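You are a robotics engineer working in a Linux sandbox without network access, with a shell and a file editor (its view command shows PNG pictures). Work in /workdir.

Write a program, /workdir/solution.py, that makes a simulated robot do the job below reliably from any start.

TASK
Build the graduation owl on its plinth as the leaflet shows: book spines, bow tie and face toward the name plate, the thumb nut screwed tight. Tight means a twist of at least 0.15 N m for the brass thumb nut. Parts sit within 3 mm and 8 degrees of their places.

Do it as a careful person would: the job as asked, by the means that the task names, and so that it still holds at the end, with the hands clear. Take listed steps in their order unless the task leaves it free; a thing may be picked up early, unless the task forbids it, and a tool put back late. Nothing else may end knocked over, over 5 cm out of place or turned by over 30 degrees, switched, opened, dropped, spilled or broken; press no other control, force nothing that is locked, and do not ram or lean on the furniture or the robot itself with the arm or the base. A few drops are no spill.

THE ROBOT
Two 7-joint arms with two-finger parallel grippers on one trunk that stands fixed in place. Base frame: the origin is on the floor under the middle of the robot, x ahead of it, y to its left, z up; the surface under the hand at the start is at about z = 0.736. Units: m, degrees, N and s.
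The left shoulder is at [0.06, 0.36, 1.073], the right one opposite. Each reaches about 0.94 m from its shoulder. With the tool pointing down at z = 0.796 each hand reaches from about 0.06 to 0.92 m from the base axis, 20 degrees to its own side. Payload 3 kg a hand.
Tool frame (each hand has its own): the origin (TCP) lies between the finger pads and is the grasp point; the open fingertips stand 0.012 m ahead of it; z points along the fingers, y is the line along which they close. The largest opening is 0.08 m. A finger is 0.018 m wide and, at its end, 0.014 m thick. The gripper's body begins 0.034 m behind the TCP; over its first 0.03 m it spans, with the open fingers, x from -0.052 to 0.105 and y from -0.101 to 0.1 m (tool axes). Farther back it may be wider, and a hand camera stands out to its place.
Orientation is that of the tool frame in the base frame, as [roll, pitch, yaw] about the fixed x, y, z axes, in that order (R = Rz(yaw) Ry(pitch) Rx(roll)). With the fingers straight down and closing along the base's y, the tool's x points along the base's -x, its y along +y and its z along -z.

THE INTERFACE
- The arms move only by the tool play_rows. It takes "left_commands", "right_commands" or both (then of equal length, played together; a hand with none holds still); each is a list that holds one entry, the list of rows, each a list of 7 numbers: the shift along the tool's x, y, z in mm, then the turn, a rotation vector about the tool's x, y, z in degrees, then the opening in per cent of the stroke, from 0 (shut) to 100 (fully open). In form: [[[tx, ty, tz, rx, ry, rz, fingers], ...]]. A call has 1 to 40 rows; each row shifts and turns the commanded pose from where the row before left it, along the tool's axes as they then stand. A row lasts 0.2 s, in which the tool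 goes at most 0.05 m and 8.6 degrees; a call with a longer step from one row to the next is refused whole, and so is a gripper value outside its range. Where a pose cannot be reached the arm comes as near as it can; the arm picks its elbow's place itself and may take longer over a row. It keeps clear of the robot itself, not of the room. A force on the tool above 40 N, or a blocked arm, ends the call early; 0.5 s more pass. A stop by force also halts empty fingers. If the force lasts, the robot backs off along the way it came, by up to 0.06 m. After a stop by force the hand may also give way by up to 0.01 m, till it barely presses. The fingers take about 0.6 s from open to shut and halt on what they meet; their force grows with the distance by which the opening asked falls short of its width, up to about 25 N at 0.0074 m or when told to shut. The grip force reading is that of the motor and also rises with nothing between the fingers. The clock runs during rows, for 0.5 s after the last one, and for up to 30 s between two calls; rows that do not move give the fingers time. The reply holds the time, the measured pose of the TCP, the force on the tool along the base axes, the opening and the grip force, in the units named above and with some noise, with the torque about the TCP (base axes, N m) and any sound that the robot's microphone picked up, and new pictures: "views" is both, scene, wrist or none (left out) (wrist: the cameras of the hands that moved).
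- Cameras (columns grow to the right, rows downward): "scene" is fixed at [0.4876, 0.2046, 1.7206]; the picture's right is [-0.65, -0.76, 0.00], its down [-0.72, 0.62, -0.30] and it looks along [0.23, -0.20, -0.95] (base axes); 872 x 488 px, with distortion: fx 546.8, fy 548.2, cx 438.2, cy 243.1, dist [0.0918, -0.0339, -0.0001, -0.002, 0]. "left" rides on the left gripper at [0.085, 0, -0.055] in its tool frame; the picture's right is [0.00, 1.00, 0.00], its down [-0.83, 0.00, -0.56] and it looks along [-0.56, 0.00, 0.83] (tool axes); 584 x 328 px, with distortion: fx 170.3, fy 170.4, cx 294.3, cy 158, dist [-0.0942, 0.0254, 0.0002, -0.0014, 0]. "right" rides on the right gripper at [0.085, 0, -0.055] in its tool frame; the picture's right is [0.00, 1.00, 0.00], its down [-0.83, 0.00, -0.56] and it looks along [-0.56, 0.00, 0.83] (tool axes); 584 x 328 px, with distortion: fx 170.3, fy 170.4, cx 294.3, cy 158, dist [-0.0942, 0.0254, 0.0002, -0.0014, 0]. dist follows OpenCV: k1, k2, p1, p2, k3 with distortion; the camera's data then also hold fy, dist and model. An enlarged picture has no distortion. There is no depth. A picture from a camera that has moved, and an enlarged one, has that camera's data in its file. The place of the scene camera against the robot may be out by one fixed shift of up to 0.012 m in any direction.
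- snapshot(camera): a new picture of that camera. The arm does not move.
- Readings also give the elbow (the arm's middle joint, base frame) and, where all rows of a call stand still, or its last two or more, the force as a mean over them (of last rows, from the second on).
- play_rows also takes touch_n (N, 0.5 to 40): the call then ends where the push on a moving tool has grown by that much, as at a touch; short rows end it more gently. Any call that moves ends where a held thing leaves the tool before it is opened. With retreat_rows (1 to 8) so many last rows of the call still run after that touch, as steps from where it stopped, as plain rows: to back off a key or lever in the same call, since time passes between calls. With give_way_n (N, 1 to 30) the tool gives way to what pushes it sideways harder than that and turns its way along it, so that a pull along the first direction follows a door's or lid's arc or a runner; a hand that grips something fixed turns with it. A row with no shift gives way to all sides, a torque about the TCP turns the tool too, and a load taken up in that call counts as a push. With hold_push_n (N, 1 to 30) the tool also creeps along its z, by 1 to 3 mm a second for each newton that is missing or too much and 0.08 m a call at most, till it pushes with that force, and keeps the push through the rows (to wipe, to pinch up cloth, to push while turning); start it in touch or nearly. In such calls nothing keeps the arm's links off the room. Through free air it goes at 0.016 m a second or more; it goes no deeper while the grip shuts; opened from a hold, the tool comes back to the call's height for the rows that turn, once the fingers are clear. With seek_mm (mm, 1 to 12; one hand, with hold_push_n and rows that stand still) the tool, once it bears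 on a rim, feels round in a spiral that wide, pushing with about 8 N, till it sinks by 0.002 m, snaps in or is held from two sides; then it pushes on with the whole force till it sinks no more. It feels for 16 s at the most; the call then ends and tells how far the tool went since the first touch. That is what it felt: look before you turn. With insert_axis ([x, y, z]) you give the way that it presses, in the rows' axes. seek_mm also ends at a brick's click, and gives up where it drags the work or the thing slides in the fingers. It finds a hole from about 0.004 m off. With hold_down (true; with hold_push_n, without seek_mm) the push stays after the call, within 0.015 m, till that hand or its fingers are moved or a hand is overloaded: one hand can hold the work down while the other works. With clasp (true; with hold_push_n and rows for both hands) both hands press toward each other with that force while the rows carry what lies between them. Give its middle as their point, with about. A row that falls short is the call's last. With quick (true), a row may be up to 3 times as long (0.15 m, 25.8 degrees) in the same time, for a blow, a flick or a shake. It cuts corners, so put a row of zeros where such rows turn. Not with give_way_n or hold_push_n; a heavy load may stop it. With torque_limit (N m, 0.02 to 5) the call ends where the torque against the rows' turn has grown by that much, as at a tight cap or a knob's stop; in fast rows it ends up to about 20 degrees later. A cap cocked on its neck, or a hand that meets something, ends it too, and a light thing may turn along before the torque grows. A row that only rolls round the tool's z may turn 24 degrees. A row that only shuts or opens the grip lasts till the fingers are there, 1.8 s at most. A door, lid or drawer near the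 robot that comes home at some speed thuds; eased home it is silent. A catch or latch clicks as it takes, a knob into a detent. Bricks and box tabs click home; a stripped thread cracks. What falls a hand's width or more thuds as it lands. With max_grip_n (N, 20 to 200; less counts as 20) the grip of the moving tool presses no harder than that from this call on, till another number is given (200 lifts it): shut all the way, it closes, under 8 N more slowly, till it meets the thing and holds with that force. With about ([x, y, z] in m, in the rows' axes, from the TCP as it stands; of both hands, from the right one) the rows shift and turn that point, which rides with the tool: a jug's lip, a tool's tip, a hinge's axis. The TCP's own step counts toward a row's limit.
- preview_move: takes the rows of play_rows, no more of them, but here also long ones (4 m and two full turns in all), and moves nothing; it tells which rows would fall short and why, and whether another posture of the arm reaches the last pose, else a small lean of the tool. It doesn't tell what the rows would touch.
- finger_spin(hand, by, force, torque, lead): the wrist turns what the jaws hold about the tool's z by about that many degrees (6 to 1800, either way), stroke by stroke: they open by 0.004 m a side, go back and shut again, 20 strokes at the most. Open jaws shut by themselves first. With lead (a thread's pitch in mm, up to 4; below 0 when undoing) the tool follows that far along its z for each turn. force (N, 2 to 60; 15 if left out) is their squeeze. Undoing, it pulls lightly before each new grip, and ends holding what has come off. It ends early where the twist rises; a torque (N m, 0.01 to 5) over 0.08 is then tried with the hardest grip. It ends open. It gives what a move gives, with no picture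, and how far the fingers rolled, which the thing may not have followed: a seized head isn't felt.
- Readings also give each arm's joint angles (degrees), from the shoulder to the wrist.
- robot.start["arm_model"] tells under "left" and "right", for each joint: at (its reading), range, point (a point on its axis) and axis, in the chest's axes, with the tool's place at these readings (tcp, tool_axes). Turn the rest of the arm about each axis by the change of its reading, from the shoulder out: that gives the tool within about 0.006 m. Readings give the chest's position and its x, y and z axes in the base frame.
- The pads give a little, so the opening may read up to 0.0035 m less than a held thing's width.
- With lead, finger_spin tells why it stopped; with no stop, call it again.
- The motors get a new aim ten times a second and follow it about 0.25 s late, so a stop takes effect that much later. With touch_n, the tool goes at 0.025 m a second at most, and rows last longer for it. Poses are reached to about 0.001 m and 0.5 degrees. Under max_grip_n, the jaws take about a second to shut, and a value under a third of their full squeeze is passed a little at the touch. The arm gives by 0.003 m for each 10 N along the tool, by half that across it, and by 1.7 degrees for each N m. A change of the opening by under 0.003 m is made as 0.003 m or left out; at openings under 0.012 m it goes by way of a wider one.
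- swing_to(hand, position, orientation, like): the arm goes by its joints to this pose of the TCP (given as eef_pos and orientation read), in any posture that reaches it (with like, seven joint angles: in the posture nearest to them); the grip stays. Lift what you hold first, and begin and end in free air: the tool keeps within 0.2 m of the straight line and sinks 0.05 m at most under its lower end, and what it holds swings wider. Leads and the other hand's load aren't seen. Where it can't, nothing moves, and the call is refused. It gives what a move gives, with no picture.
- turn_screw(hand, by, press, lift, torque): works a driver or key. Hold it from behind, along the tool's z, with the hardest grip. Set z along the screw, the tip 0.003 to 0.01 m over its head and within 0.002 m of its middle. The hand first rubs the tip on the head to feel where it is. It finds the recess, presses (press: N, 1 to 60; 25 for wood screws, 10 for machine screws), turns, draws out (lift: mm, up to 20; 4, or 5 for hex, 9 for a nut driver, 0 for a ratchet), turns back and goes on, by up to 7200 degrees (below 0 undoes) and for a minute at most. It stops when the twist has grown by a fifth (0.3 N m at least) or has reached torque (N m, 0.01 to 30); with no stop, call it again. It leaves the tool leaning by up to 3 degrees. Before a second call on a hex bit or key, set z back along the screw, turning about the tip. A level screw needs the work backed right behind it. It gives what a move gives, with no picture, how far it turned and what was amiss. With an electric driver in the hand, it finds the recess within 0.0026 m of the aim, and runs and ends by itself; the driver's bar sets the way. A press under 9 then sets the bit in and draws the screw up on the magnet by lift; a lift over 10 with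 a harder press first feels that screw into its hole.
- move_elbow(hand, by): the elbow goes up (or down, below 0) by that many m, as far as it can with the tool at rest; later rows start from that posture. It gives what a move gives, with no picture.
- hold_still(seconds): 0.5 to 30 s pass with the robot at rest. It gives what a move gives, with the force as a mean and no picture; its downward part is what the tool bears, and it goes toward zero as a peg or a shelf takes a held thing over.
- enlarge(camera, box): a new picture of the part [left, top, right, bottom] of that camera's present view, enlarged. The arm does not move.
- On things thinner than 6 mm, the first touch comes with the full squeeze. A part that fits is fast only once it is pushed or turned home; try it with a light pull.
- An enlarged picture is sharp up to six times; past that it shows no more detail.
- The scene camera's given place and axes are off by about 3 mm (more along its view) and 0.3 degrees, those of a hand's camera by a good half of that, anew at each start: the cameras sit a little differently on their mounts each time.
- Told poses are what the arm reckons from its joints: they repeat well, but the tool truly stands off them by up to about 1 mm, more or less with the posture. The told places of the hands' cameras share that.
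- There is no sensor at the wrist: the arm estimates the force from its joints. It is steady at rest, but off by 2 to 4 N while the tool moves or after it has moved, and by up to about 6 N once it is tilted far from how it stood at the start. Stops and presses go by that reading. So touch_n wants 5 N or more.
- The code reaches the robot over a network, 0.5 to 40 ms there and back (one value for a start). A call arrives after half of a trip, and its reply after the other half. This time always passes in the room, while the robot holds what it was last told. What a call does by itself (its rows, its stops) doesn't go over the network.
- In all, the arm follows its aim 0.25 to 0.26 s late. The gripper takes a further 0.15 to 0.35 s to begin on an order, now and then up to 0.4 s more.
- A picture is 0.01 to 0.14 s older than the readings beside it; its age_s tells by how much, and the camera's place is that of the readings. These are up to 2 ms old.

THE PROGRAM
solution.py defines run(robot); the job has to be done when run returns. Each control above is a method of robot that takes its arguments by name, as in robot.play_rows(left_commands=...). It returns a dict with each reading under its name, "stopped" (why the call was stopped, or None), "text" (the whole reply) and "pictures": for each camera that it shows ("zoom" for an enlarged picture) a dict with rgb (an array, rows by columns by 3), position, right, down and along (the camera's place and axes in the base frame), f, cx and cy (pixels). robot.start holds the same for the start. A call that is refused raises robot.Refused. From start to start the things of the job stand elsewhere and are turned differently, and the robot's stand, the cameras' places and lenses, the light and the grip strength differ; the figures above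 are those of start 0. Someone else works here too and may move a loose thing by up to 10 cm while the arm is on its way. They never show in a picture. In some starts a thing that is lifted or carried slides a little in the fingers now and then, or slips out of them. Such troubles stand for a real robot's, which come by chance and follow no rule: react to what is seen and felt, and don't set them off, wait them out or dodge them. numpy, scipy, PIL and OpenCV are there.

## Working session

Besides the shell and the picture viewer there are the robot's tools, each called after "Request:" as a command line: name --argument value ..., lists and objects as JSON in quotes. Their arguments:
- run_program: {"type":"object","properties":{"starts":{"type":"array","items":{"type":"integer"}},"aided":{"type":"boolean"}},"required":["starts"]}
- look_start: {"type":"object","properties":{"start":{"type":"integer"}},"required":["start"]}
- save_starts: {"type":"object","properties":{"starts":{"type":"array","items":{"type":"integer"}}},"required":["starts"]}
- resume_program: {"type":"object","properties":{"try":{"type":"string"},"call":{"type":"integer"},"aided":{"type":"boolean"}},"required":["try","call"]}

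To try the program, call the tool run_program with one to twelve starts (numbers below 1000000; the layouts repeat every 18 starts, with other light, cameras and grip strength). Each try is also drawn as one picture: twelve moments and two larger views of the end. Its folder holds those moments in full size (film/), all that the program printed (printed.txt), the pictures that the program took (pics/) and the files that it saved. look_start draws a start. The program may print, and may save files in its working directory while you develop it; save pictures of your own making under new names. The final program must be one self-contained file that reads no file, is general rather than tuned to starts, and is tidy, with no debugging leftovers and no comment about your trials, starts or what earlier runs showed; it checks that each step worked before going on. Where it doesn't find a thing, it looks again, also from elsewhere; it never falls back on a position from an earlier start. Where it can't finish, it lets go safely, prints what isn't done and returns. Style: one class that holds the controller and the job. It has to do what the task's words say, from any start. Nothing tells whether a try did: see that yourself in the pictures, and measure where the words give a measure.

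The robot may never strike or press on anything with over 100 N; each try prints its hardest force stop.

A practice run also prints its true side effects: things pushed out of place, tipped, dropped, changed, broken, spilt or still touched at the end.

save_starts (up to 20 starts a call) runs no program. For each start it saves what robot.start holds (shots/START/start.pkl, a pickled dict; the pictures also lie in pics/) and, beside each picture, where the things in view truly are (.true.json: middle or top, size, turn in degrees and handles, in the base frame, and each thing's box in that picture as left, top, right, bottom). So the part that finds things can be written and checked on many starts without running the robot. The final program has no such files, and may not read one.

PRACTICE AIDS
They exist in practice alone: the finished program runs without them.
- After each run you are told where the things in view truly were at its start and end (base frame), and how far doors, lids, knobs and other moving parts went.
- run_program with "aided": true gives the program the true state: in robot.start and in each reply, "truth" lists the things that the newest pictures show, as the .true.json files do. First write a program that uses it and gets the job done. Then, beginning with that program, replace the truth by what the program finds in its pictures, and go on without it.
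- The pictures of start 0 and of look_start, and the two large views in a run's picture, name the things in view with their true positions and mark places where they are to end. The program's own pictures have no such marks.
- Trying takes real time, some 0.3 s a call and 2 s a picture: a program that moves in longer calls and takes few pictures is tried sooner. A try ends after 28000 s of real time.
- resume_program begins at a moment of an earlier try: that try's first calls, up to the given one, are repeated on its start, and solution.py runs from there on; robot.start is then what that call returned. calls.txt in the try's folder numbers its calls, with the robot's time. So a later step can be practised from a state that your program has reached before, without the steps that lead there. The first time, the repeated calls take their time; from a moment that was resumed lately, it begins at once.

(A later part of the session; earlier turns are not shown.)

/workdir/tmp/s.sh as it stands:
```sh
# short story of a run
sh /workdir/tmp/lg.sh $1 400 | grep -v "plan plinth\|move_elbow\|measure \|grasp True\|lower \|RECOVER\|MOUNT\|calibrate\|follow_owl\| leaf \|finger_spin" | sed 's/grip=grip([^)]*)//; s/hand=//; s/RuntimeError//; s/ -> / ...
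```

Request:
run_program --starts '[5052,5053,5054,5055,5046,5049,5050,5051]' --aided true

```text
start 5052: the program ran to its end; ended at 931 s after 845 calls; force stops 0; side effects: none; picture: runs/073_start5052/film.png
truly, at the start (base frame, m): owl plinth middle [0.7, 0.295, 0.831], turned -151.0 degrees; red wooden book middle [0.802, 0.497, 0.741], turned 100.0 degrees; green wooden book middle [0.662, 0.513, 0.741], turned -171.0 degrees; blue wooden book middle [0.683, 0.412, 0.741], turned 141.0 degrees; owl body middle [0.578, 0.423, 0.759], turned 81.0 degrees; owl wing middle [0.607, 0.057, 0.756], turned -92.0 degrees; owl wing middle [0.762, 0.01, 0.756], turned -85.0 degrees; bow tie collar middle [0.9, 0.148, 0.739], turned -128.0 degrees; owl head middle [0.883, 0.238, 0.753], turned 5.0 degrees; mortarboard middle [0.689, 0.004, 0.741], turned -47.0 degrees; gold tassel middle [0.797, 0.172, 0.769], turned -81.0 degrees; brass thumb nut middle [0.67, 0.098, 0.74], turned -90.0 degrees; crayon box middle [0.66, -0.159, 0.746], turned -86.0 degrees; raisin box middle [0.671, -0.253, 0.746], turned -83.0 degrees; wing stand middle [0.762, 0.168, 0.762], turned -81.0 degrees; sticker box middle [0.682, -0.347, 0.746], turned -80.0 degrees
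truly, at the end (base frame, m): owl plinth middle [0.62, 0.35, 0.831], turned 0.0 degrees; red wooden book middle [0.621, 0.35, 0.755], turned -1.0 degrees; green wooden book middle [0.62, 0.35, 0.771], turned -1.0 degrees; blue wooden book middle [0.621, 0.35, 0.787], turned 1.0 degrees; owl body middle [0.621, 0.35, 0.821], turned 0.0 degrees; owl wing middle [0.596, 0.35, 0.826], turned 180.0 degrees; owl wing middle [0.646, 0.35, 0.826], turned 0.0 degrees; bow tie collar middle [0.62, 0.343, 0.852], turned 0.0 degrees; owl head middle [0.621, 0.347, 0.878], turned -1.0 degrees; mortarboard middle [0.621, 0.35, 0.906], turned -90.0 degrees; gold tassel middle [0.785, 0.17, 0.751], turned -69.0 degrees; brass thumb nut middle [0.67, 0.098, 0.74], turned -90.0 degrees; sticker box middle [0.682, -0.347, 0.746], turned -80.0 degrees; raisin box middle [0.671, -0.253, 0.746], turned -83.0 degrees; crayon box middle [0.66, -0.159, 0.746], turned -86.0 degrees
Trouble: the tassel has slipped out of the hand.
Trouble: no grip is free on the tassel.
Trouble: no grip is free on the tassel.
Trouble: no grip is free on the tassel.
Trouble: no grip is free on the tassel.
Trouble: no grip is free on the tassel.
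Trouble: no grip is free on the tassel.
Trouble: no grip is free on the tassel.
Trouble: no grip is free on the tassel.
Trouble: no grip is free on the tassel.
Trouble: no grip is free on the tassel.
Trouble: no grip is free on the tassel.
Not done: tassel, nut.

start 5053: the program ran to its end; ended at 1378 s after 692 calls; force stops 0; side effects: none; picture: runs/073_start5053/film.png
truly, at the start (base frame, m): owl plinth middle [0.751, 0.084, 0.837], turned -13.0 degrees; red wooden book middle [0.689, 0.24, 0.747], turned -160.0 degrees; green wooden book middle [0.901, 0.39, 0.747], turned 120.0 degrees; blue wooden book middle [0.622, 0.387, 0.747], turned 32.0 degrees; owl body middle [0.723, 0.338, 0.765], turned 166.0 degrees; owl wing middle [0.861, -0.146, 0.762], turned -51.0 degrees; owl wing middle [0.804, -0.069, 0.762], turned -129.0 degrees; bow tie collar middle [0.623, 0.105, 0.745], turned -75.0 degrees; owl head middle [0.816, 0.202, 0.759], turned 154.0 degrees; mortarboard middle [0.726, -0.147, 0.747], turned 30.0 degrees; gold tassel middle [0.753, -0.033, 0.775], turned -93.0 degrees; brass thumb nut middle [0.854, 0.067, 0.746], turned 101.0 degrees; crayon box middle [0.602, -0.254, 0.752], turned -94.0 degrees; raisin box middle [0.601, -0.349, 0.752], turned -91.0 degrees; wing stand middle [0.718, -0.03, 0.768], turned -93.0 degrees; sticker box middle [0.599, -0.444, 0.752], turned -88.0 degrees
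truly, at the end (base frame, m): owl plinth middle [0.652, 0.31, 0.837], turned -101.0 degrees; red wooden book middle [0.652, 0.31, 0.761], turned -101.0 degrees; green wooden book middle [0.652, 0.309, 0.776], turned -101.0 degrees; blue wooden book middle [0.652, 0.309, 0.792], turned -101.0 degrees; owl body middle [0.653, 0.31, 0.826], turned -102.0 degrees; owl wing middle [0.658, 0.334, 0.832], turned 78.0 degrees; owl wing middle [0.648, 0.285, 0.832], turned -102.0 degrees; bow tie collar middle [0.645, 0.311, 0.858], turned -102.0 degrees; owl head middle [0.65, 0.31, 0.884], turned -103.0 degrees; mortarboard middle [0.652, 0.309, 0.912], turned -103.0 degrees; gold tassel middle [0.644, 0.29, 0.91], turned -115.0 degrees; brass thumb nut middle [0.652, 0.31, 0.934], turned 28.0 degrees; raisin box middle [0.601, -0.349, 0.752], turned -91.0 degrees; sticker box middle [0.599, -0.444, 0.752], turned -88.0 degrees; crayon box middle [0.602, -0.254, 0.752], turned -94.0 degrees
Trouble: the collar is not where it was.
The owl is built and its nut is tight.

start 5054: the program ran to its end; ended at 1636 s after 929 calls; force stops 1, the hardest at 40 N; side effects: none; picture: runs/073_start5054/film.png
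truly, at the start (base frame, m): owl plinth middle [0.722, 0.256, 0.842], turned 31.0 degrees; red wooden book middle [0.588, 0.158, 0.751], turned 143.0 degrees; green wooden book middle [0.656, 0.395, 0.751], turned 99.0 degrees; blue wooden book middle [0.866, 0.066, 0.751], turned -123.0 degrees; owl body middle [0.879, 0.385, 0.769], turned 76.0 degrees; owl wing middle [0.805, -0.113, 0.767], turned -170.0 degrees; owl wing middle [0.613, 0.304, 0.767], turned -7.0 degrees; bow tie collar middle [0.601, 0.023, 0.749], turned -147.0 degrees; owl head middle [0.775, 0.407, 0.763], turned -38.0 degrees; mortarboard middle [0.634, -0.141, 0.751], turned -107.0 degrees; gold tassel middle [0.766, 0.053, 0.779], turned -79.0 degrees; brass thumb nut middle [0.681, 0.16, 0.751], turned -173.0 degrees; crayon box middle [0.603, -0.272, 0.756], turned -92.0 degrees
truly, at the end (base frame, m): owl plinth middle [0.797, 0.249, 0.842], turned 124.0 degrees; red wooden book middle [0.796, 0.249, 0.765], turned 128.0 degrees; green wooden book middle [0.797, 0.249, 0.781], turned 120.0 degrees; blue wooden book middle [0.796, 0.249, 0.797], turned 124.0 degrees; owl body middle [0.797, 0.249, 0.831], turned 122.0 degrees; owl wing middle [0.81, 0.228, 0.837], turned -58.0 degrees; owl wing middle [0.783, 0.27, 0.837], turned 122.0 degrees; bow tie collar middle [0.803, 0.253, 0.863], turned 122.0 degrees; owl head middle [0.799, 0.251, 0.889], turned 121.0 degrees; mortarboard middle [0.797, 0.249, 0.917], turned -60.0 degrees; gold tassel middle [0.792, 0.269, 0.915], turned 104.0 degrees; brass thumb nut middle [0.797, 0.249, 0.939], turned -130.0 degrees; raisin box middle [0.604, -0.367, 0.756], turned -89.0 degrees; sticker box middle [0.605, -0.462, 0.756], turned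 -86.0 degrees; crayon box middle [0.603, -0.272, 0.756], turned -92.0 degrees
Trouble: the red book has slipped out of the hand.
Trouble: the left hand did not get there (stopped in row 7 (left hand): the force on the tool passed its limit at 40 N (the readings are from after the stop); the commanded pose is now the measured one).
Trouble: the second wing has slipped out of the hand.
Trouble: the second wing has slipped out of the hand.
The owl is built and its nut is tight.

start 5055: the program ran to its end; ended at 1789 s after 1400 calls; force stops 0; side effects: ow wing2 on the floor; picture: runs/073_start5055/film.png
truly, at the start (base frame, m): owl plinth middle [0.753, 0.026, 0.839], turned -147.0 degrees; red wooden book middle [0.645, 0.176, 0.749], turned -172.0 degrees; green wooden book middle [0.639, 0.282, 0.749], turned -122.0 degrees; blue wooden book middle [0.819, 0.184, 0.749], turned 12.0 degrees; owl body middle [0.753, 0.273, 0.767], turned 25.0 degrees; owl wing middle [0.601, -0.109, 0.764], turned -25.0 degrees; owl wing middle [0.625, -0.23, 0.764], turned -178.0 degrees; bow tie collar middle [0.616, 0.074, 0.747], turned -124.0 degrees; owl head middle [0.93, 0.253, 0.761], turned -130.0 degrees; mortarboard middle [0.838, -0.241, 0.749], turned -97.0 degrees; gold tassel middle [0.778, -0.122, 0.777], turned -91.0 degrees; brass thumb nut middle [0.873, -0.119, 0.748], turned 107.0 degrees; crayon box middle [0.636, -0.365, 0.754], turned -89.0 degrees; raisin box middle [0.642, -0.46, 0.754], turned -86.0 degrees; sticker box middle [0.649, -0.555, 0.754], turned -83.0 degrees; wing stand middle [0.743, -0.121, 0.77], turned -91.0 degrees
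truly, at the end (base frame, m): owl plinth middle [0.752, 0.028, 0.839], turned -147.0 degrees; red wooden book middle [0.752, 0.028, 0.763], turned -147.0 degrees; green wooden book middle [0.752, 0.027, 0.779], turned -147.0 degrees; blue wooden book middle [0.752, 0.027, 0.795], turned -147.0 degrees; owl body middle [0.752, 0.028, 0.829], turned -147.0 degrees; owl wing middle [0.601, -0.109, 0.764], turned -25.0 degrees; bow tie collar middle [0.616, 0.074, 0.747], turned -124.0 degrees; owl head middle [0.93, 0.253, 0.761], turned -130.0 degrees; mortarboard middle [0.838, -0.241, 0.749], turned -97.0 degrees; gold tassel middle [0.778, -0.122, 0.777], turned -91.0 degrees; brass thumb nut middle [0.873, -0.119, 0.748], turned 107.0 degrees; wing stand middle [0.743, -0.121, 0.77], turned -91.0 degrees; crayon box middle [0.636, -0.365, 0.754], turned -89.0 degrees; owl leaflet middle [1.034, -0.066, 0.874], turned -85.0 degrees; raisin box middle [0.642, -0.46, 0.754], turned -86.0 degrees; gift tray middle [0.87, -0.444, 0.756], turned -86.0 degrees
Trouble: the wing has slipped out of the hand.
Trouble: the wing is not to be seen.
Trouble: the wing is not to be seen.
Trouble: the wing is not to be seen.
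Trouble: the wing is not to be seen.
Trouble: the wing is not to be seen.
Trouble: the wing is not to be seen.
Trouble: the wing is not to be seen.
CUT too many calls

start 5046: the program ran to its end; ended at 1485 s after 789 calls; force stops 0; side effects: none; picture: runs/073_start5046/film.png
truly, at the start (base frame, m): owl plinth middle [0.743, 0.069, 0.829], turned -89.0 degrees; red wooden book middle [0.704, 0.21, 0.739], turned 59.0 degrees; green wooden book middle [0.769, 0.335, 0.739], turned -118.0 degrees; blue wooden book middle [0.833, -0.032, 0.739], turned 75.0 degrees; owl body middle [0.595, 0.237, 0.757], turned -15.0 degrees; owl wing middle [0.709, -0.102, 0.753], turned 144.0 degrees; owl wing middle [0.578, -0.15, 0.754], turned 70.0 degrees; bow tie collar middle [0.729, -0.214, 0.737], turned -115.0 degrees; owl head middle [0.832, 0.194, 0.751], turned 180.0 degrees; mortarboard middle [0.684, -0.136, 0.739], turned -117.0 degrees; gold tassel middle [0.633, -0.029, 0.767], turned -89.0 degrees; brass thumb nut middle [0.646, 0.129, 0.738], turned 75.0 degrees; crayon box middle [0.559, -0.302, 0.744], turned -96.0 degrees; raisin box middle [0.555, -0.397, 0.744], turned -93.0 degrees; folded yellow t-shirt middle [0.825, -0.406, 0.766], turned -91.0 degrees; sticker box middle [0.551, -0.492, 0.744], turned -90.0 degrees
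truly, at the end (base frame, m): owl plinth middle [0.751, 0.072, 0.829], turned -111.0 degrees; red wooden book middle [0.751, 0.072, 0.753], turned -111.0 degrees; green wooden book middle [0.751, 0.072, 0.769], turned -111.0 degrees; blue wooden book middle [0.751, 0.072, 0.785], turned -111.0 degrees; owl body middle [0.751, 0.073, 0.819], turned -111.0 degrees; owl wing middle [0.76, 0.096, 0.824], turned 69.0 degrees; owl wing middle [0.742, 0.049, 0.824], turned -111.0 degrees; bow tie collar middle [0.744, 0.075, 0.851], turned -112.0 degrees; owl head middle [0.748, 0.074, 0.877], turned -112.0 degrees; mortarboard middle [0.751, 0.072, 0.905], turned 157.0 degrees; gold tassel middle [0.737, 0.057, 0.903], turned -132.0 degrees; brass thumb nut middle [0.751, 0.072, 0.926], turned 20.0 degrees; raisin box middle [0.555, -0.397, 0.744], turned -93.0 degrees; crayon box middle [0.559, -0.302, 0.744], turned -96.0 degrees; sticker box middle [0.551, -0.492, 0.744], turned -90.0 degrees
Trouble: the blue book has slipped out of the hand.
Trouble: the second wing is not where it was.
Trouble: the second wing has slipped out of the hand.
The owl is built and its nut is tight.

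start 5049: the program ran to its end; ended at 1718 s after 1080 calls; force stops 0; side effects: none; picture: runs/073_start5049/film.png
truly, at the start (base frame, m): owl plinth middle [0.8, 0.178, 0.829], turned -136.0 degrees; red wooden book middle [0.554, 0.433, 0.739], turned 12.0 degrees; green wooden book middle [0.713, 0.283, 0.739], turned -176.0 degrees; blue wooden book middle [0.582, 0.283, 0.739], turned -82.0 degrees; owl body middle [0.666, 0.517, 0.757], turned -21.0 degrees; owl wing middle [0.669, 0.356, 0.754], turned 24.0 degrees; owl wing middle [0.774, 0.37, 0.754], turned -49.0 degrees; bow tie collar middle [0.616, 0.169, 0.737], turned 61.0 degrees; owl head middle [0.697, 0.432, 0.751], turned -3.0 degrees; mortarboard middle [0.763, 0.032, 0.739], turned 169.0 degrees; gold tassel middle [0.669, 0.067, 0.767], turned -96.0 degrees; brass thumb nut middle [0.669, -0.037, 0.738], turned -47.0 degrees; crayon box middle [0.601, -0.157, 0.744], turned -86.0 degrees; raisin box middle [0.612, -0.251, 0.744], turned -83.0 degrees; wing stand middle [0.635, 0.072, 0.76], turned -96.0 degrees; sticker box middle [0.623, -0.345, 0.744], turned -80.0 degrees
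truly, at the end (base frame, m): owl plinth middle [0.727, 0.203, 0.829], turned -16.0 degrees; red wooden book middle [0.726, 0.203, 0.753], turned -16.0 degrees; green wooden book middle [0.726, 0.203, 0.769], turned -18.0 degrees; blue wooden book middle [0.726, 0.203, 0.784], turned -16.0 degrees; owl body middle [0.726, 0.203, 0.818], turned -16.0 degrees; owl wing middle [0.75, 0.197, 0.824], turned -16.0 degrees; owl wing middle [0.703, 0.21, 0.824], turned 164.0 degrees; bow tie collar middle [0.724, 0.196, 0.85], turned -17.0 degrees; owl head middle [0.726, 0.2, 0.876], turned -17.0 degrees; mortarboard middle [0.727, 0.203, 0.904], turned -17.0 degrees; gold tassel middle [0.744, 0.191, 0.902], turned -35.0 degrees; brass thumb nut middle [0.727, 0.203, 0.926], turned 179.0 degrees; sticker box middle [0.623, -0.345, 0.744], turned -80.0 degrees; raisin box middle [0.612, -0.251, 0.744], turned -83.0 degrees; crayon box middle [0.601, -0.157, 0.744], turned -86.0 degrees
Trouble: the nut has slipped out of the hand.
Trouble: the nut has slipped out of the hand.
The owl is built and its nut is tight.

start 5050: the program ran to its end; ended at 2305 s after 1400 calls; force stops 0; side effects: none; picture: runs/073_start5050/film.png
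truly, at the start (base frame, m): owl plinth middle [0.585, 0.225, 0.843], turned 124.0 degrees; red wooden book middle [0.712, 0.18, 0.753], turned -90.0 degrees; green wooden book middle [0.611, 0.376, 0.753], turned 163.0 degrees; blue wooden book middle [0.796, 0.079, 0.753], turned -115.0 degrees; owl body middle [0.758, 0.359, 0.771], turned 98.0 degrees; owl wing middle [0.841, -0.025, 0.768], turned 39.0 degrees; owl wing middle [0.748, 0.266, 0.768], turned 31.0 degrees; bow tie collar middle [0.885, -0.155, 0.751], turned -72.0 degrees; owl head middle [0.803, 0.181, 0.765], turned 76.0 degrees; mortarboard middle [0.726, -0.125, 0.753], turned -115.0 degrees; gold tassel middle [0.686, -0.021, 0.781], turned -85.0 degrees; brass thumb nut middle [0.598, -0.104, 0.752], turned 78.0 degrees; crayon box middle [0.583, -0.245, 0.758], turned -92.0 degrees; wing stand middle [0.651, -0.023, 0.774], turned -85.0 degrees; raisin box middle [0.585, -0.34, 0.758], turned -89.0 degrees; sticker box middle [0.587, -0.435, 0.758], turned -86.0 degrees
truly, at the end (base frame, m): owl plinth middle [0.557, 0.233, 0.843], turned 83.0 degrees; red wooden book middle [0.557, 0.233, 0.767], turned 83.0 degrees; green wooden book middle [0.557, 0.234, 0.783], turned 82.0 degrees; blue wooden book middle [0.557, 0.234, 0.799], turned 82.0 degrees; owl body middle [0.557, 0.233, 0.833], turned 83.0 degrees; owl wing middle [0.554, 0.209, 0.838], turned -97.0 degrees; bow tie collar middle [0.565, 0.233, 0.865], turned 83.0 degrees; owl head middle [0.56, 0.233, 0.891], turned 83.0 degrees; mortarboard middle [0.557, 0.234, 0.919], turned -7.0 degrees; gold tassel middle [0.569, 0.251, 0.917], turned 55.0 degrees; brass thumb nut middle [0.59, 0.213, 0.771], turned -101.0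 degrees; raisin box middle [0.585, -0.34, 0.758], turned -89.0 degrees; sticker box middle [0.587, -0.435, 0.758], turned -86.0 degrees; crayon box middle [0.583, -0.245, 0.758], turned -92.0 degrees; wing stand middle [0.653, -0.024, 0.774], turned -86.0 degrees
Trouble: the nut does not come down the thread.
Trouble: the nut is not to be seen.
Trouble: the nut is not where it was.
Trouble: the fingers did not close on the nut as they should.
CUT too many calls

start 5051: the program ran to its end; ended at 1486 s after 736 calls; force stops 0; side effects: none; picture: runs/073_start5051/film.png
truly, at the start (base frame, m): owl plinth middle [0.643, -0.081, 0.831], turned 179.0 degrees; red wooden book middle [0.638, 0.092, 0.741], turned 120.0 degrees; green wooden book middle [0.622, 0.241, 0.741], turned -30.0 degrees; blue wooden book middle [0.901, 0.217, 0.741], turned -174.0 degrees; owl body middle [0.749, 0.214, 0.759], turned -100.0 degrees; owl wing middle [0.603, -0.245, 0.756], turned -171.0 degrees; owl wing middle [0.759, 0.031, 0.756], turned -106.0 degrees; bow tie collar middle [0.594, -0.341, 0.739], turned -97.0 degrees; owl head middle [0.805, -0.054, 0.753], turned -124.0 degrees; mortarboard middle [0.849, -0.302, 0.741], turned 167.0 degrees; gold tassel middle [0.704, -0.182, 0.769], turned -91.0 degrees; brass thumb nut middle [0.796, -0.189, 0.74], turned 130.0 degrees; crayon box middle [0.588, -0.408, 0.746], turned -95.0 degrees; wing stand middle [0.669, -0.18, 0.762], turned -91.0 degrees; raisin box middle [0.585, -0.503, 0.746], turned -92.0 degrees; gift tray middle [0.813, -0.51, 0.748], turned -92.0 degrees
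truly, at the end (base frame, m): owl plinth middle [0.655, 0.08, 0.831], turned -48.0 degrees; red wooden book middle [0.655, 0.08, 0.755], turned -48.0 degrees; green wooden book middle [0.655, 0.08, 0.771], turned -48.0 degrees; blue wooden book middle [0.655, 0.08, 0.787], turned -48.0 degrees; owl body middle [0.655, 0.08, 0.821], turned -48.0 degrees; owl wing middle [0.671, 0.062, 0.826], turned -48.0 degrees; owl wing middle [0.638, 0.098, 0.826], turned 133.0 degrees; bow tie collar middle [0.649, 0.075, 0.853], turned -48.0 degrees; owl head middle [0.653, 0.078, 0.879], turned -49.0 degrees; mortarboard middle [0.655, 0.08, 0.907], turned -139.0 degrees; gold tassel middle [0.663, 0.061, 0.905], turned -67.0 degrees; brass thumb nut middle [0.655, 0.08, 0.928], turned 38.0 degrees; crayon box middle [0.588, -0.408, 0.746], turned -95.0 degrees; raisin box middle [0.585, -0.503, 0.746], turned -92.0 degrees; sticker box middle [0.582, -0.598, 0.746], turned -89.0 degrees; wing stand middle [0.669, -0.18, 0.762], turned -91.0 degrees
Trouble: the right forearm has no room.
Trouble: the right forearm has no room.
The owl is built and its nut is tight.
```

```bash
cd /workdir && ls runs | tail -12 && wc -l src/*.py && cat tmp/t.sh
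```

```text
069_start5035
070_start5035
071_start5035
072_start5035
073_start5046
073_start5049
073_start5050
073_start5051
073_start5052
073_start5053
073_start5054
073_start5055
   348 src/a_geom.py
    80 src/b_view.py
   181 src/c_see.py
   217 src/d_find.py
   312 src/e_plan.py
  1134 src/f_job.py
  2272 total
# terse story: run from to width
sh /workdir/tmp/s.sh $1 400 | grep -v "SURVEY\| ADD \|nip_up\|UNWIND\|force on the tool changed" | sed "s/\['[a-z_]*:[0-9].*\('[a-z_]*:[0-9]*', '[a-z_]*:[0-9]*'\)\]/\1/; s/ z0.7[0-9]* wall[0-9.]*//; s/doubt \[\] //; s/missing \[\] //; s/last=True/L/; s/last=False/-/; s/ [0-9]*s$//; s/^ *\([0-9]*\) [0-9]* /\1 /; s/\(FAILED[^[]*\)\[[^]]*\]/\1/" | awk -v a=${2:-0} -v b=${3:-99999} '$1>=a && $1<=b' | cut -c1-${4:-150}
```

```bash
cd /workdir && sed -n 1,520p src/f_job.py
```

```text
# ---------------------------------------------------------------- the job

STATIONS = [[(0.55, 0.33), (0.68, 0.2), (0.55, -0.28), (0.68, -0.08), (0.55, 0.02)],
            [(0.72, -0.24), (0.52, -0.12), (0.73, 0.07), (0.52, 0.16), (0.72, 0.34), (0.58, 0.48)]]
POST_MARKS = [box(6, 6, (176, POST)) * MM, box(55, 42, (0, 14)) * MM]  # what to zoom in on
SLOT_MARKS = [box(22, 12, (52.5, 53)) * MM]
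HOOK_MARKS = [box(24, (-42, -18), (58.5, 59)) * MM]
STILL = [0.0] * 6
TOUCH = 9  # N
SQUEEZE = 3.5  # mm by which the fingers are sent into a thing that they carry
SNUG, TWIST = 0.05, 0.2  # N m: the nut has come down; it is tight, with a margin
PITCH, FLAT = 1, 45  # mm a turn of the thread; degrees from one flat of the nut to the next
KNOT, KNOB = at(46.5, 0, 3), at(z=22.5)  # the tassel's knot, and the grip on the nut over its ring
PRESSES = 5, 8, 12  # mm by which the hand is sent too low, to press with about 12, 18 and 25 N
LOOK_AHEAD = {"red book": 4, "wing": 2, "second wing": 1, "collar": 5, "tassel": 2}  # parts to place the plinth for
UNCHECKED = 1.5  # the cost that a grip at a place is taken to have until it has been worked out
AWKWARD = 48  # the cost of a plan above which things are rearranged first


class OwlBuilder:
    """Moves the arms, keeps track of the things and builds the owl. A step that fails raises RuntimeError."""

    def __init__(self, robot):
        self.robot, self.reading = robot, robot.start
        self.chest = shift(*robot.start["chest position"])
        self.arms = {hand: Record(model=model, shoulder=self.chest[:3, 3] + model["point"][1], aim=self.tool(hand),
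                                  jaws=80, picture=None, mount=None, offset=np.zeros(3), tint=None)
                     for hand, model in robot.start["arm_model"].items() if hand in HANDS}
        self.known = {}  # poses of the things
        self.built = {}  # poses of the mounted parts on the plinth
        self.handled = set()  # things that have been in a hand
        self.suspects = set()  # things that have been looked for anew in this step
        self.tried = Counter()  # how often each grip has been tried in this step
        self.heading = None  # the hand that travelled last, and where to
        self.setbacks = []  # the headings at which this step has failed
        self.owl = SHAPES["plinth"]  # the plinth and the mounted parts as one shape
        self.tight = False
        self.held = None
        self.table = None
        self.wall = NEAREST_WALL
        self.sites = []  # places where the table is known to be, since things have lain there
        self.clutter = np.zeros((0, 3))
        self.seats = dict(SEATS)

    # ------------------------------------------------------------ moving

    def tool(self, hand):
        pose = shift(*self.reading[hand + "_eef_pos"])
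        pose[:3, :3] = Rotation.from_euler("xyz", self.reading[hand + "_orientation"], degrees=True).as_matrix()
        return pose

    def opening(self, hand):
        return self.reading[hand + "_opening"] / MM

    def angles(self, hand):
        return np.array(self.reading[hand + "_joint angles"])

    def effort(self, hand, tools):
        """The strain on an arm at tool poses; those that have led to trouble cost more."""
        failures = sum(near(tools, pose, 0.2, 25) for other, pose in self.setbacks if other == hand)
        return strain(hand, self.arms[hand].shoulder, tools, self.wall) + failures ** 2

    def exposure(self, points):
        """How far points lie out from the midst of the things, toward the table's edges."""
        low, high = np.min(self.sites, 0) + 0.06, np.max(self.sites, 0) - 0.06
        return norm(points[..., :2] - np.clip(points[..., :2], low, high), axis=-1)

    def play(self, hand, rows, **options):
        """Plays rows of shifts and turns, with the opening that the fingers are meant to have."""
        rows = [[float(value) for value in (*row, self.arms[hand].jaws / 0.8)] for row in rows]
        for first in range(0, len(rows), 40):
            self.reading = self.robot.play_rows(**{hand + "_commands": [rows[first:first + 40]]}, **options)
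            if self.reading["stopped"]:
                break

    def follow(self, hand, path, pace=45, **options):
        """Moves a hand along poses, by at most pace millimetres a row. Tells whether it got there."""
        arm = self.arms[hand]
        poses = [blend(arm.aim, self.tool(hand), 0.5) if len(path) else arm.aim]
        for goal in path:
            start, (way, angle) = poses[-1], gap(poses[-1], goal)
            count = int(max(way / (pace * MM), angle / 8.4)) + 1
            poses += [blend(start, goal, (k + 1) / count) for k in range(count)]
        steps = [inv(a) @ b for a, b in zip(poses, poses[1:])]
        self.play(hand, [[*step[:3, 3] / MM, *rotvec(step)] for step in steps] + [STILL] * 2, **options)
        arrived = not self.reading["stopped"] and near(self.tool(hand), poses[-1], 4 * MM, 3)
        arm.aim = poses[-1] if arrived else self.tool(hand)
        if self.held:
            self.note(self.held.name, self.tool(self.held.hand) @ self.held.pose)
            if "left the tool" in str(self.reading["stopped"]) or self.opening(self.held.hand) < 0.5 * self.held.width:
                name, self.held = self.held.name, None
                self.forget(name)
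                raise RuntimeError(f"the {name} has slipped out of the hand")
            if len(path) and hand == self.held.hand and self.opening(hand) < arm.jaws + SQUEEZE - 1:
                self.squeeze(hand)
        return arrived

    def reach(self, hand, path, **options):
        if not self.follow(hand, path, **options):
            raise RuntimeError(f"the {hand} hand did not get there ({self.reading['stopped'] or 'out of reach'})")

    def set_jaws(self, hand, opening):
        self.arms[hand].jaws = min(opening, 80)
        for _ in range(3):
            before = self.opening(hand)
            self.follow(hand, [])
            if min(abs(self.opening(hand) - other) for other in (before, self.arms[hand].jaws)) < 1.5:
                return

    def squeeze(self, hand):
        """Shuts the fingers on a thing, then eases them so that they cannot shoot it away."""
        self.set_jaws(hand, 0)
        if self.opening(hand) > 16:
            self.set_jaws(hand, self.opening(hand) - SQUEEZE)

    def forearm(self, hand, tool):
        """The forearm for a tool pose: as the arm stands if the hand is right over that, else with the elbow up."""
        arm, way = self.arms[hand], (tool - self.tool(hand))[:3, 3]
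        if not near(shift(z=-way[2]) @ tool, self.tool(hand), 0.02, 8):
            return FOREARM, forearm_pose(arm.shoulder, tool)
        _, points, axes = kinematics(arm.model, self.angles(hand))
        pose, along = shift(*points[4] + way), axes[4] * np.sign(axes[4] @ (points[4] - points[3]))
        pose[:3, :3] = np.transpose([cross(axes[5], along), axes[5], along])
        return FOREARM, self.chest @ pose

    def arm_at(self, hand, tool, opening):
        return [(hand_shape(min(round(opening), 80)), tool), self.forearm(hand, tool)]

    def headroom(self, hand, tools, margin=12 * MM):
        """For each tool pose, the lowest height over it at which the arm and its load are clear."""
        if not self.table:
            return np.full(len(tools), HIGH)
        cloud = self.cloud(self.held and self.held.name)
        carried = [(hand_shape(min(round(max(self.opening(hand), self.arms[hand].jaws)), 80)), np.eye(4))]
        carried += [(SHAPES[self.held.name], self.held.pose)] if self.held else []
        return np.array([tool[2, 3] + max(
            0, rise_needed([self.forearm(hand, tool)], cloud, self.table.z, SWAY),
            rise_needed([(form, tool @ pose) for form, pose in carried], cloud, self.table.z, margin))
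            for tool in tools])

    def forearm_rise(self, hand, tool, margin):
        """How far over a pose the tool has to stay for the forearm to be clear by a margin."""
        if not self.table:
            return 0
        cloud = self.cloud(self.held and self.held.name)
        return max(0, rise_needed([self.forearm(hand, tool)], cloud, self.table.z, margin))

    def toil(self, hand, way):
        """What it costs an arm to follow tool poses from its present posture."""
        miss, spare, elbows = rehearse(self.arms[hand].model, self.angles(hand), inv(self.chest) @ way)
        joints = np.array([placed(self.chest, elbows), way[:, :3, 3], way[:, :3, 3] - 0.207 * way[:, :3, 2]])
        crowded = crowding(hand, joints, self.wall).max(0)
        if crowded.max() > max(1.2, crowded[0] + 0.1):
            return np.inf
        return len(way) / 15 + miss.max() / (3 * MM) + max(0, 10 - spare.min()) / 4

    def best_way(self, hand, goal):
        """The easiest of a few ways from where a hand is to a pose, and its cost. A plinth had better stay upright."""
        options, frames = [], [np.eye(4)]
        if self.held and (self.held.hand, self.held.name) == (hand, "plinth"):
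            frames.insert(0, turn(rotvec(self.held.pose @ DOWN)))
        for rank, frame in enumerate(frames):
            for way in swings(self.tool(hand) @ frame, goal @ frame):
                way, bowed = way @ frame.T, way @ frame.T
                bowed[:, :2, 3] += (np.sin(np.linspace(0, np.pi, len(way)))[:, None] ** 2
                                    * ((0.65, 0.2 * SIDE[hand]) - way[len(way) // 2, :2, 3]))
                options += [(self.toil(hand, path[::2]) + 3 * rank + extra, path)
                            for path, extra in ((way, 0), (bowed, 1 + 40 / len(way)))]
                if options[0][0] < 2.5:
                    return options[0]
        return min(options, key=lambda option: option[0])

    def travel(self, hand, goal):
        """Takes a hand to a pose over all that is in the way; the other hand makes room."""
        if goal is not PARK[hand]:
            self.park(OTHER[hand])
        self.heading = hand, goal
        cost, way = self.best_way(hand, goal)
        if cost > 10:
            self.unwind(hand)
            cost, way = self.best_way(hand, goal)
        if cost > 30:
            raise RuntimeError(f"the {hand} hand has no free way")
        floor = ndimage.maximum_filter1d(self.headroom(hand, way), 5)
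        way[:, 2, 3] = np.minimum(np.maximum.accumulate(floor), np.maximum.accumulate(floor[::-1])[::-1])
        pace = 20 if self.held or way[:, 1, 3].max() > self.wall - 0.16 else 40
        doubt = self.forearm_rise(hand, goal, SWAY)
        self.reach(hand, [way[0], *way[::2], way[-1], shift(z=doubt) @ goal], pace=pace)
        self.raise_elbow(hand)
        if doubt:
            if self.forearm_rise(hand, goal, 0):
                raise RuntimeError(f"the {hand} forearm has no room")
            self.reach(hand, [goal], pace=15)

    def unwind(self, hand):
        """Lifts a hand and swings its arm back into the posture that it started in."""
        arm, home = self.arms[hand], shift(0.64, 0.22 * SIDE[hand], HIGH + 0.03) @ DOWN
        self.follow(hand, [shift(z=(home - self.tool(hand))[2, 3]) @ self.tool(hand)])
        for angles in way_home(arm.model, self.angles(hand), inv(self.chest) @ home):
            tool = self.chest @ kinematics(arm.model, angles)[0]
            with suppress(self.robot.Refused):
                self.reading = self.robot.swing_to(
                    hand=hand, position=tool[:3, 3].tolist(), like=angles.tolist(),
                    orientation=Rotation.from_matrix(tool[:3, :3]).as_euler("xyz", degrees=True).tolist())
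            arm.aim = self.tool(hand)
            if arm.aim[2, 3] < HIGH - 0.04:
                return

    def raise_elbow(self, hand):
        """Brings an elbow that has swung far to a side back up, while the wrist is well bent."""
        angles = self.angles(hand)
        points = kinematics(self.arms[hand].model, angles)[1]
        line, elbow = points[4] - points[1], points[3] - points[1]
        if unit(cross(line, elbow)) @ unit(cross(line, Z)) < 0.9 and angles[5] > 35:
            with suppress(self.robot.Refused):
                self.reading = self.robot.move_elbow(hand=hand, by=0.25)
            self.follow(hand, [self.arms[hand].aim])

    def park(self, hand):
        if not near(self.tool(hand), PARK[hand], 0.02, 10):
            self.travel(hand, PARK[hand])

    # ------------------------------------------------------------ looking

    def things(self, *but):
        return [(SHAPES[name], pose) for name, pose in self.known.items() if name not in but]

    def single_out(self, name):
        """The shape of a loose thing, and all the other things; the plinth takes its parts along."""
        return (self.owl, self.things(name, *self.built)) if name == "plinth" else (SHAPES.get(name), self.things(name))

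    def cloud(self, but):
        """The tops of all that is on the table but for one loose thing."""
        return np.vstack([summit(self.single_out(but)[1]), self.clutter])

    def view(self, hand, picture, palette=PALETTE):
        arm, tool = self.arms[hand], self.tool(hand)
        screens = [(fingers_shape(round(self.opening(hand))), tool)]
        return make_view(picture, tool[:3, :3] @ arm.offset, screens, arm.tint, palette)

    def overview(self, hand, sharp=True):
        """All that a hand's camera sees."""
        tiles = [self.robot.enlarge(camera=hand, box=[x, y, x + 220, y + 124])["pictures"]["zoom"]
                 for y in (0, 112) for x in (0, 182, 364) if sharp]
        return self.view(hand, panorama(self.robot.snapshot(camera=hand)["pictures"][hand], tiles))

    def pixels(self, hand, tool, points):
        """Where points lie in the whole picture of a hand's camera, for a pose of its tool."""
        arm = self.arms[hand]
        rays = placed(inv(tool @ shift(*arm.offset) @ arm.mount), points)
        rays[:, 2] = np.maximum(rays[:, 2], 0.4 * norm(rays, axis=1))
        return lens(arm.picture, rays)

    def zoom(self, hand, points, palette=GLARE):
        """An enlarged view of the surroundings of some points."""
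        size = np.array(self.arms[hand].picture["rgb"].shape[1::-1])
        pixels = np.clip(self.pixels(hand, self.tool(hand), points), 0, size)
        extent = size * np.clip(((np.ptp(pixels, axis=0) * 1.1 + 16) / size).max(), 0.17, 1)
        corner = np.clip((pixels.min(0) + pixels.max(0) - extent) / 2, 0, size - extent)
        frame = [int(value) for value in (*corner, *(corner + extent))]
        picture = self.robot.enlarge(camera=hand, box=frame)["pictures"]["zoom"]
        return self.view(hand, dict(picture, rgb=unclipped(picture["rgb"])), palette)

    def close_up(self, hand, name, palette=GLARE):
        return self.zoom(hand, placed(self.known[name], SHAPES[name].corners), palette)

    def calibrate(self, hand):
        """Learns how a camera sits on its hand from where it sees the fingertips."""
        arm = self.arms[hand]
        self.set_jaws(hand, 24)
        arm.picture, tool = self.robot.snapshot(camera=hand)["pictures"][hand], self.tool(hand)
        camera = np.eye(4)
        camera[:3] = np.transpose([arm.picture[key] for key in ("right", "down", "along", "position")])
        arm.mount, arm.tint = inv(tool) @ camera, make_view(panorama(arm.picture)).tint
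        pads = pad_shape(self.opening(hand))
        view = self.zoom(hand, placed(tool, pads.corners))
        view.screens = []
        seen, share = max((fit(pads, tool @ at(0, y, z), [view], (3, 3, 3, 0.01, 0.01, 0.01), reach=3 * MM)
                           for y in (-2, 0, 2) for z in (-2, 0, 2)), key=lambda pair: pair[1])
        if share > 0.2:
            arm.offset = -(inv(tool) @ seen)[:3, 3]
        self.set_jaws(hand, 80)

    def note(self, name, pose):
        """Keeps a measured pose; the plinth and the mounted parts go together."""
        if name in self.built:
            self.note("plinth", shift(*(pose - self.known[name])[:3, 3]) @ self.known["plinth"])
            self.built[name] = inv(self.known["plinth"]) @ pose
        elif name == "plinth":
            self.known.update({part: pose @ seat for part, seat in self.built.items()})
        self.known[name] = pose

    def forget(self, name):
        for lost in [name, *(self.built if name == "plinth" else ())]:
            self.known.pop(lost, None)

    def note_resting(self, name, pose):
        """Keeps a pose measured from close by. An untouched book corrects the height of the table and of all on it."""
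        rise = pose[2, 3] - self.table.z
        if "book" in name and name not in self.handled and abs(rise) < 12 * MM:
            for other, place in list(self.known.items()):
                if abs(placed(place, SHAPES[other].corners)[:, 2].min() - self.table.z) < 0.1 * MM:
                    self.note(other, shift(z=rise) @ place)
            self.table.z += rise
        self.note(name, settle(name, pose, self.table.z))

    def survey(self, *wanted):
        """Looks over the table till the wanted things are found, from more places if need be."""
        views = []
        for stations in STATIONS:
            for x, y in stations:
                hand = "left" if y > 0.05 else "right"
                if np.isfinite(self.effort(hand, shift(x, y, HIGH) @ DOWN)):
                    self.arms[hand].jaws = 80
                    self.travel(hand, shift(x, y, HIGH) @ DOWN)
                    if self.arms[hand].picture is None:
                        self.calibrate(hand)
                    views.append(self.overview(hand))
            height, rough = (self.table.z, False) if self.table else (table_height(views), True)
            if height is None:
                continue
            self.table = map_table(views, height)
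            doubtful = self.identify(views)
            self.note_room(doubtful)
            for name in [name for name in self.known if "book" in name and rough][:1] + doubtful:
                self.examine(name)
            if all(name in self.known for name in ("plinth", *wanted)):
                return
        if "plinth" not in self.known:
            raise RuntimeError("the plinth is not to be seen")

    def identify(self, views):
        """Finds the things in views of the table. Gives those that want a closer look."""
        doubtful = self.discover([name for name in SEATS if name in self.handled], views)  # they may hide others
        for name in set(self.known) - {"leaflet", *self.built, *doubtful}:
            (form, others), pose = self.single_out(name), self.known[name]
            closest = best_views(views, pose[:3, 3])
            if name in self.suspects or norm(closest[0].position - pose[:3, 3]) < 0.48:
                quality, seen = grade(form, pose, closest, others, (3, 3, 0.01, 0.01, 0.01, 5))
                if quality < FOUND:
                    self.forget(name)
                elif not near(seen, pose, 4 * MM, 4):
                    self.note(name, seen)
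        return doubtful + self.discover(SHAPES, views)

    def discover(self, names, views):
        """Looks for those of some things whose places are not known. Gives the finds that want a closer look."""
        doubtful = []
        for name in names:
            if name not in self.known and name not in self.built:
                quality, pose = self.find(name, views)
                if quality > FAINT:
                    form, others = self.single_out(name)
                    pose, lead = facing(name, form, pose, views, others) if name in LOOK_ALIKE else (pose, np.inf)
                    self.note(name, settle(name, pose, self.table.z))
                    fallen = name in self.handled and name in SEATS
                    doubtful += [name] * bool(name != "leaflet" and (quality < 0.95 or lead < 200 or fallen))
        return doubtful

    def find(self, name, views):
        """The best candidate for a thing and its grade; the likelier places and attitudes come first."""
        if name == "leaflet":
            return find_leaflet(views, self.table)
        (form, others), found, guesses = self.single_out(name), [], []
        enough = SURE if name in self.handled else FOUND + 0.05
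        if name == "tassel" and "stand" in self.known:
            guesses += [self.known["stand"] @ PEG @ turn(Z, yaw) for yaw in range(0, 360, 10)]
        if name in self.handled and name in SEATS and "plinth" in self.known:
            step = 10 if name == "tassel" else 360 if "wing" in name else 90
            guesses += [self.places(name)[0] @ turn(Z, yaw) @ at(z=4 * (name == "nut"))
                        for yaw in range(0, SYMMETRY.get(name, 360), step)]
        if guesses:
            found.append(locate(name, guesses, best_views(views, guesses[-1][:3, 3], 5), others, 3 * MM))
        for rests, handicap in ((RESTS[name][:1], 0), (RESTS[name][1:], 0.1)):
            if rests and best_of(found)[0] < enough:
                quality, pose = search(name, form, views, self.table, self.known, rests)
                found.append((quality - handicap, pose))
        if name in SEATS and best_of(found)[0] < enough:
            quality, pose = hunt(name, views, self.table, others)
            found.append((quality - 0.15, pose))
        return best_of(found)

    def note_room(self, doubtful):
        """Takes what covers the table and is none of the known things for a low obstacle, higher
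        in its middle, and the room for free to a little beyond the things that are sure."""
        unknown = self.table.covered & (widen(relief(self.things()), 15 * MM) == 0)
        unknown = ndimage.binary_dilation(ndimage.binary_opening(unknown, np.ones((9, 9))))
        inward = ndimage.distance_transform_edt(unknown) * CELL / MM
        heights = np.where(inward > np.where(self.table.bulky, 102, 30), 50, 32)
        self.clutter = np.dstack([GRID, self.table.z + heights * MM])[unknown][::3]
        for form, pose in self.things("leaflet", *doubtful):
            if pose[2, 3] < self.table.z + 0.05:
                self.wall = max(self.wall, placed(pose, form.corners)[:, 1].max() + 0.23)
                self.sites.append(pose[:2, 3])

    def hidden(self, hand, tool, points, *but):
        """The share of some points that a hand's camera would not see from a pose of its tool."""
        arm = self.arms[hand]
        things = [(fingers_shape(round(self.opening(hand))), tool), *self.things(*but, self.held and self.held.name)]
        if self.held:
            things.append((SHAPES[self.held.name], tool @ self.held.pose))
        eye, pixels = (tool @ arm.mount)[:3, 3], self.pixels(hand, tool, points)
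        outside = ((pixels < 10) | (pixels > np.array(arm.picture["rgb"].shape[1::-1]) - 10)).any(1)
        return (outside | (cast(things, eye, points - eye)[0] < 0.99)).mean()

    def look_at(self, name, bearing):
        """A close view of a thing, as nearly as can be from a bearing in its own axes or the opposite one."""
        form, pose = SHAPES[name], self.known[name]
        points, middle = placed(pose, form.corners), placed(pose, form.middle[None])[0]
        wanted, options = (level(pose) @ turn(Z, bearing))[:3, 1], []
        for hand, arm in self.arms.items():
            back = shift(*-placed(arm.mount, np.array([(0, -0.2, 1)]) * (0.12 + 1.3 * form.radius))[0])
            tools = np.array([shift(*middle) @ turn(Z, yaw) @ DOWN @ turn(Y, -22) @ back for yaw in range(0, 360, 15)])
            tools = tools[np.isfinite(self.effort(hand, tools))]
            for tool, height in zip(tools, self.headroom(hand, tools, 20 * MM)):
                rise = height - tool[2, 3]
                tool = shift(z=rise) @ tool
                options.append((self.effort(hand, tool) + 4 * abs(tool[:3, 1] @ wanted) + 30 * rise
                                + 10 * self.hidden(hand, tool, points, name, *self.built)
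                                + 3 * gap(tool, arm.aim)[0] + gap(tool, arm.aim)[1] / 100, hand, tool))
        cost, hand, tool = min(options, key=lambda option: option[0], default=(np.inf, None, None))
        if not np.isfinite(cost):
            return []
        self.travel(hand, tool)
        return [self.close_up(hand, name, PALETTE)]

    def examine(self, name):
        """Measures a thing from two sides, and forgets it if it is not there."""
        views = self.look_at(name, 30) + self.look_at(name, -30)
        if not views:
            return
        (form, others), guess = self.single_out(name), self.known[name]
        centre = placed(guess, form.solids[0].corners).mean(0)
        guesses = [guess @ turn(Z, yaw) for yaw in (-20, 0, 20)]
        if name in SEATS and "book" not in name:
            guesses += turned_about(name, centre[:2], self.table.z, RESTS[name])
        quality, pose = locate(name, guesses, views, others, 6 * MM, form)
        if name in SEATS and (name in self.handled or quality < SURE):
            odd = best_of([unmask(name, pose, views, others),
                           tumble(name, placed(guess, centre_of(form))[0], views, others, 300)])
            quality, pose = odd if odd[0] > quality + 0.07 else (quality, pose)
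        if quality < FOUND:
            self.forget(name)
        else:
            self.note_resting(name, pose)

    def miss(self, name):
        self.suspects.add(name)
        raise RuntimeError(f"the {name} is not where it was")

    def measure(self, name, views, slack=(4, 4, 1, 0.5, 0.5, 10), turns=(0,)):
        """Measures a thing near its known place."""
        form, others = SHAPES[name], self.things(name)
        starts = [self.known[name] @ turn(Z, yaw) for yaw in turns]
        quality, pose = best_of(grade(form, start, views, others, slack) for start in starts)
        if quality < SURE:
            start = sweep(form, starts, views, 10 * MM, others)[0][1]
            quality, pose = best_of([(quality, pose), grade(form, start, views, others, slack)])
        if quality < FOUND:
            self.miss(name)
        self.note(name, pose)

    def check_surroundings(self, hand, point):
        """Makes sure that the loose things round a point have not been moved."""
        view = self.overview(hand, sharp=False)
        for name in set(self.known) - {"leaflet", *self.built, *self.suspects}:
            (form, others), pose = self.single_out(name), self.known[name]
            score, area = colour_score(form, pose, view, box(1, 1, 0)[::2] * 2 * MM, others)
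            if norm(pose[:3, 3] - point) < 0.22 and area > form.radius ** 2 / 3 and score.max() < -0.3 * area:
                if grade(form, pose, [self.close_up(hand, name)], others, (3, 3, 1, 1, 1, 5))[0] < FOUND / 2:
                    self.miss(name)

    def screened(self, hand, tool, name, pose):
        """The share of a thing at a pose that other things hide from a hand's camera."""
        eye, skin = (tool @ self.arms[hand].mount)[:3, 3], SHAPES[name].skin
        return (cast(self.single_out(name)[1], eye, placed(pose, skin[::len(skin) // 150]) - eye)[0] < 0.95).mean()

    def check_grasp(self):
        """Measures the thing in the hand. Tells whether it has stayed put since the last look."""
        held = self.held
        form, tool, others = SHAPES[held.name], self.tool(held.hand), self.things(held.name)
        if self.screened(held.hand, tool, held.name, tool @ held.pose) > 0.4:
            return True
        views = [self.close_up(held.hand, held.name)]

        def attempt(start, slack):
            quality, pose = grade(form, tool @ start, views, others, slack, 3 * MM, tool)
            way, angle = gap(inv(tool) @ pose, held.prior)
            return quality - 0.015 * (max(0, angle - 3) + max(0, way / MM - 3)), inv(tool) @ pose

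        quality, pose = attempt(held.prior, (1, 1, 1, 1.5, 3, 2))
        if quality < held.quality - 0.15 or not near(pose, held.prior, 1.5 * MM, 3):
            sinks = [shift(*-tool[2, :3] * depth * MM) for depth in (0, 4, 8)]
            starts = [pose] + [sink @ turn(Y, angle) @ held.prior for sink in sinks for angle in (-24, -12, 0, 12, 24)]
            loose, slid = best_of(attempt(start, (4, 1, 4, 4, 12, 4)) for start in starts)
            if loose > max(quality, FOUND - 0.1) + 0.1:
                quality, pose, held.prior = loose, slid, slid
        held.quality = quality
        if quality < FAINT:
            raise RuntimeError(f"the {held.name} has turned in the hand")
        steady, held.pose = matches(held.name, pose, held.pose, 1.2 * MM, 6 if "wing" in held.name else 2.5), pose
        self.note(held.name, tool @ pose)
        return steady

    def sight(self, over, name, marks):
        """Measures a thing from two places beside a pose of the loaded hand, with the same turn of
        the hand, and then takes the hand there. Each of the marks is a set of points to zoom in on."""
        hand, views, rays = self.held.hand, [], []
        tool, spot = over @ inv(self.held.pose), placed(self.known[name], marks[0])
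        tools = np.array([shift(*move * MM) @ tool for move in lathe([(35, 15), (60, 15), (85, 25), (60, 50)], 12)])
        tools[:, 2, 3] = self.headroom(hand, tools)
        eyes = (tools @ self.arms[hand].mount)[:, :3, 3] - spot.mean(0)
        costs = (self.effort(hand, tools) + 20 * norm(eyes, axis=1) + 20 * self.exposure(tools[:, :3, 3])
                 + [15 * self.hidden(hand, option, spot, name) for option in tools])
        for _ in range(2):
            best = np.argmin(costs + sum(12 * np.maximum(0.7 - norm(unit(eyes) - ray, axis=1), 0) for ray in rays))
            rays.append(unit(eyes[best]))
            self.travel(hand, tools[best])
```

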